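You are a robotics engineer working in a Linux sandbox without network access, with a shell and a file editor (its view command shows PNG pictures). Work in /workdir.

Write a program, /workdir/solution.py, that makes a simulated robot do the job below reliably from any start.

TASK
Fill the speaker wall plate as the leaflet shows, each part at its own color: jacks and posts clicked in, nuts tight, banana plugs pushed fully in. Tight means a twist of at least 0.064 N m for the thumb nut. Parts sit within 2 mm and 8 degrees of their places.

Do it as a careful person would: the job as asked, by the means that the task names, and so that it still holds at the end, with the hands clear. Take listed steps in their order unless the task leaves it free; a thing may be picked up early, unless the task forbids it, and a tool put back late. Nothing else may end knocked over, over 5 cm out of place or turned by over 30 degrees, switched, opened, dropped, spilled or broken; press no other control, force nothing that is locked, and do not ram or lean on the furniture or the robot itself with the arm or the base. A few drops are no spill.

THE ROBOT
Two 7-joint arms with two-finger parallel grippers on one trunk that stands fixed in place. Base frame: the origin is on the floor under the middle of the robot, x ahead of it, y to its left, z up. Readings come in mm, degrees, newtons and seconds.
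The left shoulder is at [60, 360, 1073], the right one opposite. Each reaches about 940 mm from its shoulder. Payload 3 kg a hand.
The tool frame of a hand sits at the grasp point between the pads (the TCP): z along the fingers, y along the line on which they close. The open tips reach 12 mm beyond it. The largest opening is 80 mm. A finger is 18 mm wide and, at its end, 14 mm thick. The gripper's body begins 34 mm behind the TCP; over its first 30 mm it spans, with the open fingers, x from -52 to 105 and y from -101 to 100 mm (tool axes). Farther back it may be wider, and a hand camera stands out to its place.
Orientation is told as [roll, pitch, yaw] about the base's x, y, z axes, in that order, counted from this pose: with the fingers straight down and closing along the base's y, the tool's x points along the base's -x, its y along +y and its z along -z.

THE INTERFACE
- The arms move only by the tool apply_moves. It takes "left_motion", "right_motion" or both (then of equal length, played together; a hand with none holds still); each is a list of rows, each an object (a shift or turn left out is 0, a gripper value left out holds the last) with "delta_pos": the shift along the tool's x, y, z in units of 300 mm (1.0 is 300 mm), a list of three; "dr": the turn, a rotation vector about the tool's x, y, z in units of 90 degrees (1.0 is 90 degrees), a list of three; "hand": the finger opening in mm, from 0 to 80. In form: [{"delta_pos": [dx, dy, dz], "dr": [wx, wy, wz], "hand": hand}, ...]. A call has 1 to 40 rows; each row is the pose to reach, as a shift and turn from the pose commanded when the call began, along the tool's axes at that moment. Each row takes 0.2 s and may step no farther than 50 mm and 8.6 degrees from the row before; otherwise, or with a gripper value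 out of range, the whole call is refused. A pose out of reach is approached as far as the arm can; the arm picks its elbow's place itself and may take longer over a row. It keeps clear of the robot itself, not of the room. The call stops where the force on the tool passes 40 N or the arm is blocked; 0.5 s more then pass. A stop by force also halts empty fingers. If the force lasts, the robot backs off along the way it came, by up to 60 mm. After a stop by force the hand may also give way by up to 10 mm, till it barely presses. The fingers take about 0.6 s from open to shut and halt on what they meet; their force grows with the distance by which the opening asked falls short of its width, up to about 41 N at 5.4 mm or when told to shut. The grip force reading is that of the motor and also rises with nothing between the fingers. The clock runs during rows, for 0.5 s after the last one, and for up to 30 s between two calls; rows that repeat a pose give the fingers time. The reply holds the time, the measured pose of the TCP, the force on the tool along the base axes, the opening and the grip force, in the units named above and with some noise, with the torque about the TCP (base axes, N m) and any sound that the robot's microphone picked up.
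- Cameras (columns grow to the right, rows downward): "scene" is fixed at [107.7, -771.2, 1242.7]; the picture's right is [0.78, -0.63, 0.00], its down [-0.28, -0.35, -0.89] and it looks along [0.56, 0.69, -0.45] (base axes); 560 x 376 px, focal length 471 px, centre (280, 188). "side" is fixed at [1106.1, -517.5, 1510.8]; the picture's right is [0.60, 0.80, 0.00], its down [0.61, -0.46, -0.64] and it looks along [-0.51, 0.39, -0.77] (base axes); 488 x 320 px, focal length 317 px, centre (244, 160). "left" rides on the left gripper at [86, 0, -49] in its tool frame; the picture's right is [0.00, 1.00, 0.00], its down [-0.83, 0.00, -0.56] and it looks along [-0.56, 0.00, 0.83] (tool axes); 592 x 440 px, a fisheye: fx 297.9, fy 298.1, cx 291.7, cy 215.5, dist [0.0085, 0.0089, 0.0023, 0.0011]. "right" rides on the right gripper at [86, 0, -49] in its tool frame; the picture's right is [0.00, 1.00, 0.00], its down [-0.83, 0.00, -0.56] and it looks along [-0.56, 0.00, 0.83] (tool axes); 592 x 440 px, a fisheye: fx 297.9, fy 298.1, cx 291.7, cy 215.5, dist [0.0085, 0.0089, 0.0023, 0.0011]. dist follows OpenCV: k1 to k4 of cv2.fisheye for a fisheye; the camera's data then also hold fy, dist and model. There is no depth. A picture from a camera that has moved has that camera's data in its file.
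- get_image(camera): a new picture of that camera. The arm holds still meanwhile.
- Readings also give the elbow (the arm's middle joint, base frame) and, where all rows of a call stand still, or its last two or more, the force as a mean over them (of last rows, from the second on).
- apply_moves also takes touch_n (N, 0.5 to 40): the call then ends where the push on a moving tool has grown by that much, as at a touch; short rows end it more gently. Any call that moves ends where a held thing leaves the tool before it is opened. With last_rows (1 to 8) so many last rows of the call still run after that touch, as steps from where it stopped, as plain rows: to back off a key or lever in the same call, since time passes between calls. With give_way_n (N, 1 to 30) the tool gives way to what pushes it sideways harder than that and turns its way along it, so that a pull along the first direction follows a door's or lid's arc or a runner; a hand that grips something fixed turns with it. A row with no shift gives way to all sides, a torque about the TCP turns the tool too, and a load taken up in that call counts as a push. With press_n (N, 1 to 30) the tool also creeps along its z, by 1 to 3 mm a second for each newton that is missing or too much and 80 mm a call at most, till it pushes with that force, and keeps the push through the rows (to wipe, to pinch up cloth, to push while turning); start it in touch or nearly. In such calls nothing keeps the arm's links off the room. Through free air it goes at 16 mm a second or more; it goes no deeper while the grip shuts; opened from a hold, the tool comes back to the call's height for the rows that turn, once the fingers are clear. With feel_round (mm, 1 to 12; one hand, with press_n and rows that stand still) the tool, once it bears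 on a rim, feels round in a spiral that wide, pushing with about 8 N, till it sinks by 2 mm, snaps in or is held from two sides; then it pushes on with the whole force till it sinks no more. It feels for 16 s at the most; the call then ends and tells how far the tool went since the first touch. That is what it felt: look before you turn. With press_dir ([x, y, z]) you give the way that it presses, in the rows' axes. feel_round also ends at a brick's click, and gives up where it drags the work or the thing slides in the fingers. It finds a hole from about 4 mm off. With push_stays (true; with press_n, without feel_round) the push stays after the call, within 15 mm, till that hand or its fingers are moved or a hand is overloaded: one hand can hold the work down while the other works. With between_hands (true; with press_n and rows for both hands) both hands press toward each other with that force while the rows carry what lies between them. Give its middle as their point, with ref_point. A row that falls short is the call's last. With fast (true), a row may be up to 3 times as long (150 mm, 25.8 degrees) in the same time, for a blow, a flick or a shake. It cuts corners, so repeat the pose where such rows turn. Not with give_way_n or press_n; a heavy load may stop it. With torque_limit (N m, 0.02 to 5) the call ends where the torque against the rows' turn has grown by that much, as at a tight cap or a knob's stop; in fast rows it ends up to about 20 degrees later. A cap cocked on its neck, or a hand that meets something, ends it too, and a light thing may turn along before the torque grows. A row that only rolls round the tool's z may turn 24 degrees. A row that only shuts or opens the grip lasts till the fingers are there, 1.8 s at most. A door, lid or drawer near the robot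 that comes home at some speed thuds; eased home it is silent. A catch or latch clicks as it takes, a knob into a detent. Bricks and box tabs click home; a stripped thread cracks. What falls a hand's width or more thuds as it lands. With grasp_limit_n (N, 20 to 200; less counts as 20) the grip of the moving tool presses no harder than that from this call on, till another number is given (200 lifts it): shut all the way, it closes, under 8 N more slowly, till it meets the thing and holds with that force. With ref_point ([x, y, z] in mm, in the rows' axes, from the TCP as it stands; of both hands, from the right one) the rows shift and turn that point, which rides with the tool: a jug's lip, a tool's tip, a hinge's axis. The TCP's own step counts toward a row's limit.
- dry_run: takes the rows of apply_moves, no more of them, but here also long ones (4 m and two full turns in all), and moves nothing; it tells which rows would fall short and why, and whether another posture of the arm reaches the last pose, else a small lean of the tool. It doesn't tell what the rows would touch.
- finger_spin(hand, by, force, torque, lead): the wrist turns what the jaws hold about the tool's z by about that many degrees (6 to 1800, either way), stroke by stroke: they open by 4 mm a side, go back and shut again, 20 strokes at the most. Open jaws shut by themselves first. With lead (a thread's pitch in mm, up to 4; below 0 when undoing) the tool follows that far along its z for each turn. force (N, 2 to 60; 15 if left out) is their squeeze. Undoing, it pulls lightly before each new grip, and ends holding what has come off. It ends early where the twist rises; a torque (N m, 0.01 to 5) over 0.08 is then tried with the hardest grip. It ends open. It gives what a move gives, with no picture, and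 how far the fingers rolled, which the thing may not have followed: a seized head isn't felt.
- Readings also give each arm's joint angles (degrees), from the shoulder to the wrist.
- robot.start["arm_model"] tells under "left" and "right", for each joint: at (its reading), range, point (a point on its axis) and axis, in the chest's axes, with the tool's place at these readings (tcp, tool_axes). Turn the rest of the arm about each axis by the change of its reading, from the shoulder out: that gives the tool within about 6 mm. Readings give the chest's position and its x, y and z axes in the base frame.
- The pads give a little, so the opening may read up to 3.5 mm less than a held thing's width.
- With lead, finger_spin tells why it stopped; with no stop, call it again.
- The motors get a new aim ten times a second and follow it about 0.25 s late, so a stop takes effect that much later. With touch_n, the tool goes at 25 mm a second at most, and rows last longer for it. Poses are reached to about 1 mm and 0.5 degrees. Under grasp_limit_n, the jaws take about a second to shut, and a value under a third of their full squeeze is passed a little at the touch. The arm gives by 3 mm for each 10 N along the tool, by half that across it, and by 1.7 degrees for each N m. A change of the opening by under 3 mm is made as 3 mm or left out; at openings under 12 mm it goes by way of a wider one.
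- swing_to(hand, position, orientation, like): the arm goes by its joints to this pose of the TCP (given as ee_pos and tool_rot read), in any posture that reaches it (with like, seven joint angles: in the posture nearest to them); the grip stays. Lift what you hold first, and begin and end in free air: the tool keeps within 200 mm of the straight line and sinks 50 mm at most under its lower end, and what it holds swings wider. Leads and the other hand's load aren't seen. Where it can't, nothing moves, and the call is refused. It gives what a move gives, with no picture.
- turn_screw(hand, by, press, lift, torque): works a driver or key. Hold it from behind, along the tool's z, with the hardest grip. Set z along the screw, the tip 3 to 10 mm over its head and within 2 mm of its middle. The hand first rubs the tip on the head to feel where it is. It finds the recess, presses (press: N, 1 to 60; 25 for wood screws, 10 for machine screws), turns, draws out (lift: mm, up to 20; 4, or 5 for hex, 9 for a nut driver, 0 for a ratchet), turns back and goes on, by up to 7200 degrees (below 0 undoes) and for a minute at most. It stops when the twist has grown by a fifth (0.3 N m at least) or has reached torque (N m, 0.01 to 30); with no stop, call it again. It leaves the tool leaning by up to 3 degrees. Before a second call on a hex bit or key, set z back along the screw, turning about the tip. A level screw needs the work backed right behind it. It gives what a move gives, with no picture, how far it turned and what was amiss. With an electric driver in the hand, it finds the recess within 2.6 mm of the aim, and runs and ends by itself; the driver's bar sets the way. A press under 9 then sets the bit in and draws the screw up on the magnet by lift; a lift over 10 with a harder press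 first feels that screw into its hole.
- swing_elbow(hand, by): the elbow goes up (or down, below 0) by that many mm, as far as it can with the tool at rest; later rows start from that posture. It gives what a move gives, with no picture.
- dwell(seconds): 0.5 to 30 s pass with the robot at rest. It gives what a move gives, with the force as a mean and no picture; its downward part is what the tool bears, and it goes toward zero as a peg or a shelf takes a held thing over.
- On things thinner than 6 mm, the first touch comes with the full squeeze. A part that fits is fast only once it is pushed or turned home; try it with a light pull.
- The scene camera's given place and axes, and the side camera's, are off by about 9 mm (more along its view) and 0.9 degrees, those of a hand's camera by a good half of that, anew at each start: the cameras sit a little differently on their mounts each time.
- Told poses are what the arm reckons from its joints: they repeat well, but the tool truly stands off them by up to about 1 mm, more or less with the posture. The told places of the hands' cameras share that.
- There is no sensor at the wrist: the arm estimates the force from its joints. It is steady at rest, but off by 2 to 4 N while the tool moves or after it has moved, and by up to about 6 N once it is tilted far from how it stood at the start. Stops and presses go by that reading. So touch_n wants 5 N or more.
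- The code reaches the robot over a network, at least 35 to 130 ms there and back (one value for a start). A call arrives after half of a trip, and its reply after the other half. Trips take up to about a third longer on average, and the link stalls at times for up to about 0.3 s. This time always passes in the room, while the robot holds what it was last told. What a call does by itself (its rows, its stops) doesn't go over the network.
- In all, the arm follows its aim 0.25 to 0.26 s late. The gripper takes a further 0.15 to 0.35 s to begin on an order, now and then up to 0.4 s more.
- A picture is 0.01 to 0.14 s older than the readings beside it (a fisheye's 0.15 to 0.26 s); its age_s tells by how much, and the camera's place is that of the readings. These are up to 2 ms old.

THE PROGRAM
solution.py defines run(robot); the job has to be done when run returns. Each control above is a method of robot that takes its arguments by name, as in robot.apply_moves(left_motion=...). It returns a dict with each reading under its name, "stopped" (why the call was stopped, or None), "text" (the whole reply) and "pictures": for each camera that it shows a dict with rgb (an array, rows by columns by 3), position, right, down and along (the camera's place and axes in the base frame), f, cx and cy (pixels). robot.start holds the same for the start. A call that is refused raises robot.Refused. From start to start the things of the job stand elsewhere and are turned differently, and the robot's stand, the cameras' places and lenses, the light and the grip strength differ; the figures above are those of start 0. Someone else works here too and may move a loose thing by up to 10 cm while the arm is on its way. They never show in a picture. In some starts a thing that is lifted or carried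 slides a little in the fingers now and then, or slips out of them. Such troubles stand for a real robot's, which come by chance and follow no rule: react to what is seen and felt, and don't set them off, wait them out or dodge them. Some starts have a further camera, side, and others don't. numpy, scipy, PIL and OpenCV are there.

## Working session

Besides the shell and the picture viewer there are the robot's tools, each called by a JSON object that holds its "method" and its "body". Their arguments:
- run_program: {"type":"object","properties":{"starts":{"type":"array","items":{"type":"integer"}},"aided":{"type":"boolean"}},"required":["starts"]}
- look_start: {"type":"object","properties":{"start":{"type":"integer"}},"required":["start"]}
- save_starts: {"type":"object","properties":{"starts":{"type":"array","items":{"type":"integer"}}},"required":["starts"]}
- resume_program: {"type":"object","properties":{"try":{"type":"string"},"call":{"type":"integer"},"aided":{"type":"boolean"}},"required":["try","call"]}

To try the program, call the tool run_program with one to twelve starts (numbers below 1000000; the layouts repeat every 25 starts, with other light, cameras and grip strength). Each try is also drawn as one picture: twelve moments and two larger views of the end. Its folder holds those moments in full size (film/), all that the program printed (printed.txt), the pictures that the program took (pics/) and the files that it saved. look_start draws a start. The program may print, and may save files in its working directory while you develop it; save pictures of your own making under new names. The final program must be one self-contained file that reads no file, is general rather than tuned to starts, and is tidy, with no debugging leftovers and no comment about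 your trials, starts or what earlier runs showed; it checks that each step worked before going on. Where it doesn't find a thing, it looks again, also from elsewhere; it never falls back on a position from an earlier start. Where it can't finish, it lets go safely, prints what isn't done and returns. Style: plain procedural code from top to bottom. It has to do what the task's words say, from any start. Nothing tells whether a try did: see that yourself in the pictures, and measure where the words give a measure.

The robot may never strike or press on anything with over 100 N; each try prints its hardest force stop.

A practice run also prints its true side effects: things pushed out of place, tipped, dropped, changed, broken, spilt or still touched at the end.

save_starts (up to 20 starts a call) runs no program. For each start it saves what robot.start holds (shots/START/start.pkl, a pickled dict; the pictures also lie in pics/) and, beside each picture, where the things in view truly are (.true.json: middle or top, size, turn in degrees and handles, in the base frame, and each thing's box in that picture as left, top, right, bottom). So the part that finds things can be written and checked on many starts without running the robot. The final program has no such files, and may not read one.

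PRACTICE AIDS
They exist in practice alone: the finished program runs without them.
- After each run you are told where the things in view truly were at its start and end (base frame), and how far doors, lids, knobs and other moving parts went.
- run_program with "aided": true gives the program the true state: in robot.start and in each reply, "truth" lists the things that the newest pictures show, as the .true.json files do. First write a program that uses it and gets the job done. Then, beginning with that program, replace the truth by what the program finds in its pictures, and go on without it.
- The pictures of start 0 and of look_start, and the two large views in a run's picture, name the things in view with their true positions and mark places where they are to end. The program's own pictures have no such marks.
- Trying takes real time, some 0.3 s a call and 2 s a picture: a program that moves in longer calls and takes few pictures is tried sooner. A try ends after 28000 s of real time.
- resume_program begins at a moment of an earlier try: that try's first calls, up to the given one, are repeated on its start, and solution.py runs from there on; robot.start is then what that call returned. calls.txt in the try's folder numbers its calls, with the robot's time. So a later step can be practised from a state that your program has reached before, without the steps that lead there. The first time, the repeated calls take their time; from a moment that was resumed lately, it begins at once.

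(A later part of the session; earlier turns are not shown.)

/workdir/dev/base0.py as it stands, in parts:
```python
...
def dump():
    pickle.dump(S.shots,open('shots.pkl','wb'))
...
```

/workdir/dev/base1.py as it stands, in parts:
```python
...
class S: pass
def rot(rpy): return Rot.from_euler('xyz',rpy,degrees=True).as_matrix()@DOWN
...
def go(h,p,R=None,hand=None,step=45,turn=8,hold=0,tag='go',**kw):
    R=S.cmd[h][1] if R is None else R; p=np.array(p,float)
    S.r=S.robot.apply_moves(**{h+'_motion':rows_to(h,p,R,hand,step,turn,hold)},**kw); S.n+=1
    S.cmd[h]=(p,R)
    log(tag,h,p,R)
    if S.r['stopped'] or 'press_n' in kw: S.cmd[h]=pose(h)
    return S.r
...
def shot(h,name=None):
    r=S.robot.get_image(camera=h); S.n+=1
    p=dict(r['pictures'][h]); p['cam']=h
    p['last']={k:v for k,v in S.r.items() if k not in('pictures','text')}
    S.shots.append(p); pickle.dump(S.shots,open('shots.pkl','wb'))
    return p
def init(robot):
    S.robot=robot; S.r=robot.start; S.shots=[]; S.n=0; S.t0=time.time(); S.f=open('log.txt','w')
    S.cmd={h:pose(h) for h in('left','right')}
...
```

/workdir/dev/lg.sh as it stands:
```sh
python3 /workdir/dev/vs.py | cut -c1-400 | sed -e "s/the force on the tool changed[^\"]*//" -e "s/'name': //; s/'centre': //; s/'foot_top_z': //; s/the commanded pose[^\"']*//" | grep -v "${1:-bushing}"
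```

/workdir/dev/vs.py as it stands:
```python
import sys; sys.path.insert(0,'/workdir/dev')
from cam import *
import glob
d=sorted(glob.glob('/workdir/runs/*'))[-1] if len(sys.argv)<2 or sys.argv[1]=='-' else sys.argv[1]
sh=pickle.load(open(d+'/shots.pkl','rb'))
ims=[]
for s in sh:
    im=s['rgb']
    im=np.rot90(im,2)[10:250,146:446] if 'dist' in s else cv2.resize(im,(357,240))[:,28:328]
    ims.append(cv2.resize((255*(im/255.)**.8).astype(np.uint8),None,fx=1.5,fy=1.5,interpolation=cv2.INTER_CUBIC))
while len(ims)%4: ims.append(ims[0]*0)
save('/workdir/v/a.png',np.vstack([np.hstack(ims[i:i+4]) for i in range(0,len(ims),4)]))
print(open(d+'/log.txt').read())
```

```bash
cd /workdir; bash dev/lg.sh | cut -c1-200
```

```text
1 grip r [ 708.5 -242.3  820.3] err [0.1 0.  0.1] [0. 0. 0.] F [1.0, 0.8, -0.9] Tz -0.02 o 25.2 0.0 t 70.6 rt 2 
2 go r [ 710.3 -242.7  829.6] err [ 0.2 -0.4 -0.4] [-0.1  0.2 -0.1] F [0.8, 1.1, -0.6] Tz -0.02 o 25.2 0.1 t 71.3 rt 3 
     [4.5, 38.0, 6.3, 101.1, -5.9, 41.5, 14.0]
3 swing_to r [ 710.5 -242.7  830.1]  F [0.7, 0.4, -1.0] Tz -0.04 o 25.2 0.1 t 73.5 rt 5 
     [3.3, 38.1, 7.6, 100.9, -7.0, 41.7, -45.6] [0.2, 0.1, 60.1]
4 grip r [ 710.1 -242.5  830.1] err [-0.4  0.2  0. ] [ 0.   0.1 -0. ] F [-0.2, 0.1, -0.5] Tz -0.02 o 17.0 18.8 t 74.8 rt 7 
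     [3.3, 38.0, 7.6, 101.0, -6.9, 41.6, -45.6]
5 swing_to r [ 710.  -242.4  829.8]  F [-0.1, 0.1, -1.4] Tz -0.13 o 17.0 18.8 t 78.4 rt 14 
     [4.9, 37.8, 5.9, 101.4, -5.7, 41.0, 73.7] [0.0, -0.1, -59.9]
6 grip r [ 710.  -242.5  829.8] err [ 0.  -0.1  0. ] [ 0.1 -0.1  0.1] F [0.1, -0.3, -1.3] Tz -0.13 o 25.0 0.0 t 79.5 rt 16 
   T {'thumb nut', [710.0, -242.0, 813.0], 'yaw': 61.0, 'tilt': 0, [805.0, 822.0]}
   T {'binding post', [710.0, -242.0, 794.0], 'yaw': -90.0, 'tilt': 0, [771.0, 816.0]}
8 swing_to r [ 710.2 -241.9  829.6]  F [-0.2, -0.3, 0.2] Tz 0.04 o 25.0 0.0 t 83.1 rt 21 
     [4.1, 37.9, 6.7, 101.3, -6.2, 41.0, -45.9] [0.0, -0.1, 60.0]
9 grip r [ 710.3 -241.9  829.7] err [0.1 0.  0.1] [0. 0. 0.] F [-0.6, -0.3, 0.7] Tz 0.06 o 17.0 19.4 t 84.5 rt 23 
     [4.1, 37.9, 6.8, 101.3, -6.2, 41.1, -45.9]
10 swing_to r [ 710.3 -242.5  829.5]  F [-0.1, -0.7, -0.5] Tz 0.06 o 17.0 19.4 t 88.0 rt 29 
     [5.4, 37.9, 5.3, 101.3, -5.3, 41.0, 73.6] [0.0, -0.2, -60.1]
11 grip r [ 710.3 -242.5  829.5] err [0. 0. 0.] [-0.   0.   0.1] F [0.2, -0.3, -0.3] Tz 0.07 o 25.0 0.0 t 89.2 rt 31 
   T {'thumb nut', [710.0, -242.0, 813.0], 'yaw': -59.0, 'tilt': 0, [805.0, 822.0]}
   T {'binding post', [710.0, -242.0, 794.0], 'yaw': -90.0, 'tilt': 0, [771.0, 816.0]}
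13 swing_to r [ 710.2 -242.4  829.3]  F [0.6, -0.8, -0.5] Tz 0.03 o 25.0 0.1 t 92.8 rt 36 
     [4.8, 38.0, 5.9, 101.1, -5.5, 41.4, -46.1] [0.1, 0.1, 59.8]
14 grip r [ 710.1 -242.1  829.4] err [-0.1  0.3  0.1] [0. 0. 0.] F [0.9, -0.4, -0.5] Tz 0.03 o 17.0 18.2 t 94.1 rt 39 
     [4.8, 38.0, 5.9, 101.1, -5.6, 41.4, -46.1]
15 swing_to r [ 710.  -242.1  829. ]  F [-0.2, 0.8, 0.0] Tz 0.09 o 17.0 18.9 t 97.7 rt 47 
     [5.3, 37.9, 5.4, 101.3, -5.2, 41.1, 73.5] [-0.1, -0.1, -59.9]
16 grip r [ 710.  -242.1  829. ] err [0. 0. 0.] [0. 0. 0.] F [-0.3, 0.7, -0.2] Tz 0.08 o 25.0 0.0 t 99.1 rt 48 
   T {'thumb nut', [710.0, -242.0, 813.0], 'yaw': -179.0, 'tilt': 0, [804.0, 821.0]}
   T {'binding post', [710.0, -242.0, 794.0], 'yaw': -90.0, 'tilt': 0, [771.0, 816.0]}
18 swing_to r [ 710.2 -242.4  829.2]  F [0.3, -0.1, -0.5] Tz 0.01 o 25.0 0.0 t 102.7 rt 54 
     [4.2, 38.0, 6.5, 101.1, -6.1, 41.3, -46.1] [0.1, 0.1, 60.1]
19 grip r [ 710.1 -242.2  829.3] err [-0.1  0.2  0.1] [0. 0. 0.] F [0.3, 0.2, -0.4] Tz 0.02 o 17.0 19.3 t 104.2 rt 57 
     [4.3, 38.0, 6.5, 101.2, -6.1, 41.3, -46.1]
20 swing_to r [ 709.8 -242.3  828.8]  F [2.1, 0.8, 0.9] Tz -0.01 o 17.0 18.6 t 107.8 rt 66 
     [5.8, 37.9, 4.9, 101.4, -4.9, 40.9, 73.3] [0.0, -0.2, -59.9]
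21 grip r [ 709.8 -242.3  828.8] err [0. 0. 0.] [0. 0. 0.] F [1.7, 0.7, 0.5] Tz -0.01 o 25.0 0.0 t 109.3 rt 68 
   T {'thumb nut', [710.0, -242.0, 812.0], 'yaw': 61.0, 'tilt': 0, [804.0, 821.0]}
   T {'binding post', [710.0, -242.0, 794.0], 'yaw': -90.0, 'tilt': 0, [771.0, 816.0]}
23 swing_to r [ 710.1 -242.2  828.6]  F [-0.1, -0.5, -0.9] Tz -0.05 o 25.0 0.0 t 112.9 rt 74 
     [4.6, 38.1, 6.2, 101.2, -5.6, 41.1, -46.1] [0.2, -0.1, 59.8]
24 grip r [ 710.1 -242.2  828.7] err [0.  0.  0.1] [-0.1 -0.1 -0. ] F [-0.3, -0.4, -0.7] Tz -0.04 o 17.0 18.4 t 114.3 rt 76 
     [4.6, 38.1, 6.2, 101.2, -5.6, 41.1, -46.1]
25 swing_to r [ 710.1 -242.6  828.3]  F [0.6, 0.7, -0.9] Tz -0.02 o 17.0 18.3 t 117.8 rt 86 
     [5.4, 38.0, 5.3, 101.2, -5.2, 41.0, 73.6] [-0.1, -0.1, -60.0]
26 grip r [ 710.1 -242.6  828.4] err [0.  0.  0.1] [0. 0. 0.] F [0.5, 1.0, -0.9] Tz -0.03 o 25.0 0.0 t 119.3 rt 87 
   T {'thumb nut', [710.0, -242.0, 812.0], 'yaw': -59.0, 'tilt': 0, [804.0, 821.0]}
   T {'binding post', [710.0, -242.0, 794.0], 'yaw': -90.0, 'tilt': 0, [771.0, 816.0]}
28 swing_to r [ 709.6 -242.3  827.9]  F [0.8, 0.1, 0.3] Tz 0.07 o 25.0 0.0 t 122.9 rt 92 
     [3.8, 38.2, 7.0, 101.2, -6.5, 41.2, -45.7] [0.1, 0.0, 59.9]
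29 grip r [ 709.8 -242.4  828.1] err [ 0.2 -0.1  0.2] [0.1 0.1 0. ] F [0.6, 0.0, -0.1] Tz 0.1 o 17.0 18.8 t 124.4 rt 94 
     [3.8, 38.2, 7.1, 101.2, -6.4, 41.2, -45.7]
30 swing_to r [ 710.8 -242.2  827.7]  F [-1.1, 1.2, 1.2] Tz -0.03 o 17.0 18.7 t 128.0 rt 104 ['heard: pop']
     [4.9, 38.1, 5.9, 101.4, -5.6, 40.5, 73.5] [0.3, -0.1, -59.8]
31 grip r [ 710.8 -242.3  827.7] err [ 0.  -0.1  0. ] [0.2 0.4 0. ] F [-0.3, 1.0, 0.4] Tz 0.0 o 25.0 0.0 t 129.1 rt 106 ['heard: snap']
   T {'thumb nut', [711.0, -242.0, 812.0], 'yaw': -179.0, 'tilt': 0, [803.0, 820.0]}
   T {'binding post', [711.0, -242.0, 793.0], 'yaw': 165.0, 'tilt': 0, [771.0, 816.0]}
33 swing_to r [ 710.8 -242.1  827.7]  F [0.3, 0.6, -0.4] Tz -0.04 o 25.0 0.0 t 132.7 rt 110 
     [4.4, 38.3, 6.4, 101.0, -6.0, 41.2, -46.3] [0.1, 0.0, 60.2]
34 grip r [ 710.7 -242.   827.7] err [-0.1  0.1  0. ] [ 0.  -0.1 -0. ] F [2.0, 3.0, -0.4] Tz -0.04 o 17.0 19.4 t 134.3 rt 113 
     [4.3, 38.2, 6.5, 101.1, -5.9, 41.0, -46.3]
35 swing_to r [ 709.9 -242.   827.6]  F [0.6, 0.3, -0.5] Tz -0.06 o 17.0 19.5 t 137.8 rt 123 ['heard: pop']
     [5.6, 38.1, 5.2, 101.3, -5.2, 40.9, 73.6] [-0.1, -0.2, -60.0]
36 grip r [ 709.9 -241.9  827.6] err [0.  0.1 0. ] [0. 0. 0.] F [0.8, 0.2, -0.6] Tz -0.06 o 25.0 0.1 t 139.0 rt 125 ['heard: snap']
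   T {'thumb nut', [710.0, -242.0, 812.0], 'yaw': 61.0, 'tilt': 0, [803.0, 820.0]}
   T {'binding post', [710.0, -242.0, 793.0], 'yaw': 150.0, 'tilt': 0, [771.0, 816.0]}
38 swing_to r [ 709.9 -241.9  827.7]  F [0.8, 0.0, -1.6] Tz 0.0 o 25.0 0.0 t 142.6 rt 129 
     [5.0, 38.1, 5.7, 101.2, -5.2, 41.0, -46.7] [0.1, 0.0, 60.1]
39 grip r [ 709.9 -242.1  827.7] err [ 0.  -0.2  0. ] [ 0.1 -0.   0. ] F [0.7, 0.1, -1.5] Tz 0.0 o 17.0 18.9 t 144.1 rt 132 
     [5.0, 38.1, 5.7, 101.2, -5.2, 41.0, -46.6]
40 swing_to r [ 709.9 -241.7  827.4]  F [0.9, 0.1, -1.0] Tz 0.01 o 17.0 18.4 t 147.7 rt 143 
     [6.0, 38.1, 4.7, 101.3, -4.6, 40.9, 73.0] [0.0, -0.1, -59.9]
41 grip r [ 709.9 -241.7  827.4] err [0. 0. 0.] [-0.  -0.   0.1] F [0.7, -0.2, -1.0] Tz -0.01 o 25.0 0.2 t 149.1 rt 145 
   T {'thumb nut', [710.0, -242.0, 811.0], 'yaw': -59.0, 'tilt': 0, [803.0, 820.0]}
   T {'binding post', [710.0, -242.0, 793.0], 'yaw': 150.0, 'tilt': 0, [771.0, 816.0]}
43 swing_to r [ 710.4 -242.6  827.8]  F [1.0, 0.8, 0.0] Tz -0.05 o 25.0 0.0 t 152.7 rt 150 
     [4.8, 38.2, 5.9, 101.0, -5.4, 41.3, -46.6] [0.2, 0.1, 60.1]
44 grip r [ 709.9 -242.1  827.9] err [-0.5  0.5  0.1] [0. 0. 0.] F [0.4, 1.0, -0.2] Tz -0.06 o 17.0 19.0 t 154.1 rt 154 
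     [4.8, 38.2, 5.9, 101.0, -5.4, 41.3, -46.6]
45 swing_to r [ 710.  -242.6  827.9]  F [0.4, -0.1, 0.0] Tz 0.06 o 17.0 19.0 t 157.6 rt 164 ['heard: pop']
     [6.5, 38.0, 4.1, 101.4, -4.1, 40.7, 72.8] [0.0, -0.2, -60.0]
46 grip r [ 710.1 -242.7  827.9] err [ 0.1 -0.1  0. ] [ 0.1 -0.   0. ] F [0.1, -0.1, -0.1] Tz 0.07 o 25.0 0.1 t 158.8 rt 166 ['heard: snap']
   T {'thumb nut', [710.0, -243.0, 811.0], 'yaw': -179.0, 'tilt': 0, [803.0, 820.0]}
   T {'binding post', [710.0, -243.0, 793.0], 'yaw': 34.0, 'tilt': 0, [771.0, 816.0]}
48 swing_to r [ 710.5 -242.2  827.7]  F [0.5, -0.5, 0.1] Tz -0.01 o 25.0 0.0 t 162.4 rt 171 
     [5.7, 38.1, 5.0, 101.1, -4.5, 41.0, -47.0] [0.1, -0.1, 60.1]
```

```bash
cd /workdir; python3 - <<'EOF'
import pickle,numpy as np
st=pickle.load(open('shots/22/start.pkl','rb'))
print(st.keys())
import pprint
pprint.pprint(st['arm_model'],width=200,compact=True)
for s in range(25):
    st=pickle.load(open(f'shots/{s}/start.pkl','rb'))
    import json
    T=[]
    for c in st['pictures']:
        T+=json.load(open(f'shots/{s}/pics/000_{c}.true.json'))['things']
    P=[t['centre'] for t in T if t['name']=='banana plug']; p=max(P,key=lambda c:c[1])
    print(s,(p[0]-24,p[1]+181),st['left_ee_pos'],st['left_tool_rot'],st['right_ee_pos'],st['right_tool_rot'],list(st['pictures']),st['chest position'])
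EOF
```

```text
dict_keys(['stopped', 'text', 'clock', 'left_ee_pos', 'left_tool_rot', 'left_contact_force', 'left_torque', 'left_opening', 'left_grasp_force', 'left_joint angles', 'left_elbow', 'right_ee_pos', 'right_tool_rot', 'right_contact_force', 'right_torque', 'right_opening', 'right_grasp_force', 'right_joint angles', 'right_elbow', 'chest position', 'chest axes', 'pictures', 'arm_model'])
{'left': {'at': [9.69, 8.78, 5.38, 118.02, -1.01, 53.24, 15.7],
          'axis': [[0.0, 0.0, -1.0], [0.1683, 0.9857, 0.0], [-0.1505, 0.0257, -0.9883], [0.2588, 0.9658, -0.0143], [-0.7716, 0.2156, 0.5984], [0.269, 0.9631, -0.0002], [-0.0001, 0.0002, 1.0]],
          'point': [[60.0, 360.0, 0.0], [60.0, 360.0, 0.0], [107.5, 351.9, 312.3], [186.3, 330.6, 299.8], [530.5, 235.9, 136.1], [530.5, 235.9, 136.1], [615.3, 212.2, 29.1]],
          'range': [[-164.0, 164.0], [-99.0, 99.0], [-164.0, 164.0], [6.0, 174.0], [-164.0, 164.0], [-33.0, 179.0], [-209.0, 119.0]],
          'slides': [False, False, False, False, False, False, False],
          'tcp': [615.3, 212.2, -70.9],
          'tool_axes': [[-1.0, -0.0016, -0.0001], [-0.0016, 1.0, -0.0002], [0.0001, -0.0002, -1.0]]},
 'right': {'at': [3.39, -16.53, 4.8, 145.12, 1.74, 51.39, 6.91],
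           'axis': [[0.0, 0.0, 1.0], [-0.0592, 0.9982, 0.0], [-0.284, -0.0168, 0.9587], [-0.139, 0.99, -0.0238], [0.7755, 0.0939, -0.6243], [-0.1203, 0.9927, -0.0001], [-0.0003, -0.0002, -1.0]],
           'point': [[60.0, -360.0, 0.0], [60.0, -360.0, 0.0], [-29.8, -365.3, 302.9], [48.5, -353.8, 326.3], [397.1, -309.0, 151.0], [397.1, -309.0, 151.0], [484.5, -298.5, 44.0]],
           'range': [[-164.0, 164.0], [-99.0, 99.0], [-164.0, 164.0], [6.0, 174.0], [-164.0, 164.0], [-33.0, 179.0], [-209.0, 119.0]],
           'slides': [False, False, False, False, False, False, False],
           'tcp': [484.4, -298.5, -56.0],
           'tool_axes': [[-1.0, 0.0001, 0.0003], [0.0001, 1.0, -0.0002], [-0.0003, -0.0002, -1.0]]}}
0 (736.0, -190.0) [535.7, 164.3, 1007.6] [0.0, 0.0, -0.1] [457.9, -291.4, 1100.3] [0.0, 0.0, 0.0] ['scene', 'right', 'left', 'side'] [-0.0, 0.1, 1073.1]
1 (736.0, -190.0) [537.5, 231.8, 1054.7] [0.0, 0.0, 0.0] [498.1, -239.1, 1070.6] [0.0, 0.0, 0.0] ['scene', 'right', 'left', 'side'] [0.1, -0.1, 1073.1]
2 (636.0, -190.0) [506.5, 160.4, 1051.8] [0.0, 0.0, 0.0] [546.4, -251.7, 1098.4] [-0.1, -0.1, 0.1] ['scene', 'right', 'left', 'side'] [0.1, 0.1, 1073.0]
3 (736.0, -90.0) [551.4, 188.6, 1032.8] [0.0, 0.0, 0.0] [583.9, -179.3, 1008.5] [0.0, 0.0, 0.0] ['scene', 'right', 'left', 'side'] [-0.2, 0.1, 1073.1]
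4 (686.0, -90.0) [495.6, 210.7, 1079.8] [0.0, 0.0, 0.1] [596.8, -160.2, 1071.2] [0.0, 0.1, 0.0] ['scene', 'right', 'left', 'side'] [-0.1, 0.1, 1073.0]
5 (536.0, -140.0) [557.9, 241.5, 1025.8] [0.0, 0.0, 0.0] [483.2, -197.4, 1014.5] [0.0, 0.0, 0.0] ['scene', 'right', 'left', 'side'] [-0.1, -0.1, 1072.7]
6 (686.0, -90.0) [463.8, 245.9, 1059.4] [0.0, 0.0, 0.0] [619.3, -282.0, 1067.9] [0.0, 0.0, 0.0] ['scene', 'right', 'left', 'side'] [-0.0, 0.1, 1073.1]
7 (536.0, -140.0) [505.8, 210.0, 1023.6] [0.0, 0.0, -0.1] [563.6, -185.1, 1096.4] [0.0, 0.1, 0.0] ['scene', 'right', 'left', 'side'] [-0.1, -0.1, 1072.9]
8 (486.0, -90.0) [555.3, 219.1, 1069.9] [0.0, -0.1, 0.0] [498.1, -253.9, 1076.6] [0.0, 0.0, 0.0] ['scene', 'right', 'left', 'side'] [-0.1, -0.1, 1073.0]
9 (636.0, -140.0) [513.7, 285.3, 1072.1] [0.0, 0.0, 0.0] [670.1, -185.0, 1022.6] [0.0, 0.0, 0.0] ['scene', 'right', 'left', 'side'] [-0.3, 0.1, 1073.1]
10 (736.0, -190.0) [636.8, 160.8, 1034.1] [0.0, 0.0, 0.0] [496.0, -282.4, 1100.2] [0.0, 0.0, 0.0] ['scene', 'right', 'left', 'side'] [-0.0, 0.1, 1072.9]
11 (636.0, -240.0) [481.4, 62.2, 1003.2] [0.0, 0.0, 0.0] [477.9, -318.9, 1029.5] [0.0, 0.1, 0.0] ['scene', 'right', 'left', 'side'] [0.0, -0.1, 1073.2]
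12 (486.0, -90.0) [451.3, 279.5, 1019.5] [0.0, -0.1, -0.1] [590.2, -234.6, 1030.4] [0.0, 0.0, 0.0] ['scene', 'right', 'left', 'side'] [0.1, 0.0, 1073.0]
13 (486.0, -90.0) [566.4, 269.9, 1062.5] [0.0, 0.1, 0.0] [497.4, -131.4, 1014.2] [0.0, 0.1, 0.1] ['scene', 'right', 'left', 'side'] [-0.1, 0.3, 1073.0]
14 (686.0, -90.0) [560.2, 244.7, 993.6] [0.0, 0.0, 0.0] [549.2, -225.8, 1002.6] [0.0, 0.0, 0.0] ['scene', 'right', 'left', 'side'] [-0.1, 0.0, 1072.9]
15 (736.0, -40.0) [502.0, 349.3, 998.3] [0.0, -0.1, 0.0] [678.6, -118.0, 1063.3] [0.0, 0.0, 0.0] ['scene', 'right', 'left', 'side'] [0.2, 0.1, 1072.9]
16 (686.0, -190.0) [669.1, 177.4, 1027.2] [0.0, 0.0, 0.0] [531.8, -291.3, 1089.7] [-0.1, 0.0, 0.0] ['scene', 'right', 'left', 'side'] [0.1, 0.0, 1072.9]
17 (586.0, -90.0) [552.5, 214.0, 1052.3] [-0.1, -0.2, -0.1] [510.4, -222.8, 1041.2] [0.1, -0.1, 0.0] ['scene', 'right', 'left', 'side'] [0.1, -0.0, 1073.0]
18 (486.0, -190.0) [529.6, 188.4, 1018.2] [0.0, -0.1, -0.1] [518.1, -214.8, 1060.4] [0.0, 0.1, -0.1] ['scene', 'right', 'left', 'side'] [0.1, 0.0, 1073.1]
19 (686.0, -190.0) [487.2, 173.5, 1044.4] [0.0, 0.0, -0.1] [489.4, -290.2, 1081.1] [0.0, 0.0, 0.0] ['scene', 'right', 'left', 'side'] [-0.1, -0.1, 1072.8]
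20 (536.0, -140.0) [569.4, 256.5, 1038.6] [0.1, 0.0, 0.1] [495.9, -137.1, 1088.2] [0.0, 0.0, 0.0] ['scene', 'right', 'left', 'side'] [-0.1, 0.0, 1072.9]
21 (636.0, -90.0) [611.4, 247.3, 998.1] [0.0, 0.0, 0.0] [638.7, -237.4, 1009.9] [0.0, 0.0, 0.0] ['scene', 'right', 'left', 'side'] [-0.0, 0.0, 1073.0]
22 (686.0, -190.0) [615.3, 212.1, 1002.0] [0.0, 0.0, 0.1] [484.4, -298.6, 1016.9] [0.0, 0.0, 0.0] ['scene', 'right', 'left', 'side'] [0.1, -0.1, 1073.1]
23 (686.0, -190.0) [663.7, 214.6, 1071.8] [0.0, 0.0, 0.0] [581.2, -268.2, 1090.6] [0.0, 0.0, 0.0] ['scene', 'right', 'left', 'side'] [-0.1, 0.1, 1073.1]
24 (636.0, -190.0) [529.7, 255.2, 994.4] [0.0, -0.1, 0.0] [618.3, -319.0, 1066.3] [0.0, 0.0, 0.0] ['scene', 'right', 'left', 'side'] [-0.1, 0.1, 1073.0]
```

```bash
cd /workdir; cat > dev/e17.py <<'EOF'
CAM=np.array([86.,0,-49]); LOOK=np.array([-.56,0,.83]); LOOK/=np.linalg.norm(LOOK)
def view(h,target,dist,yaw,pitch):
    R=rot([0,0,yaw]) @ Rot.from_rotvec([0,pitch,0],degrees=True).as_matrix()
    aim=R@Rot.from_rotvec([0,8,0],degrees=True).apply(LOOK)
    p=np.array(target,float)-dist*aim-R@CAM
    go(h,p,R,turn=8.5,step=49,hold=1); shot(h)
def run(robot):
    init(robot); L,R='left','right'
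    T=robot.start['truth']; T=T['things'] if isinstance(T,dict) else T
    p=max([t['centre'] for t in T if t['name']=='banana plug'],key=lambda c:c[1])
    C=np.array([p[0]-24,p[1]+181,740.]); print('C',C,time.time(),file=S.f)
    pickle.dump({k:v for k,v in robot.start.items()},open('start.pkl','wb'))
    go(L,[420,330,1020],rot([0,0,0]))
    for yaw,pitch,d in((0,0,230),(70,10,200),(-70,10,200),(0,25,170)): view(R,C+[0,0,44],d,yaw,pitch)
    for t in([-90,-260,0],[70,-260,0]): view(R,C+t,270,0,15)
    go(R,[400,-380,1020],rot([0,0,0]))
    for yaw,pitch,d in((0,0,230),(-70,10,200),(-120,10,200),(-40,20,170)): view(L,C+[0,0,44],d,yaw,pitch)
    for t in([-110,230,0],[0,230,0],[110,230,0]): view(L,C+t,250,0,15)
    print(time.time(),file=S.f,flush=True)
EOF
cat dev/base1.py dev/e17.py > solution.py; python3 - <<'EOF'
exec(open('/workdir/solution.py').read())
for pitch in (0,25):
    R=rot([0,0,0]) @ Rot.from_rotvec([0,pitch,0],degrees=True).as_matrix()
    print((R@LOOK).round(2).tolist(),(R@Rot.from_rotvec([0,8,0],degrees=True).apply(LOOK)).round(2).tolist())
EOF
```

```text
[0.56, 0.0, -0.83] [0.44, 0.0, -0.9]
[0.16, 0.0, -0.99] [0.02, 0.0, -1.0]
```

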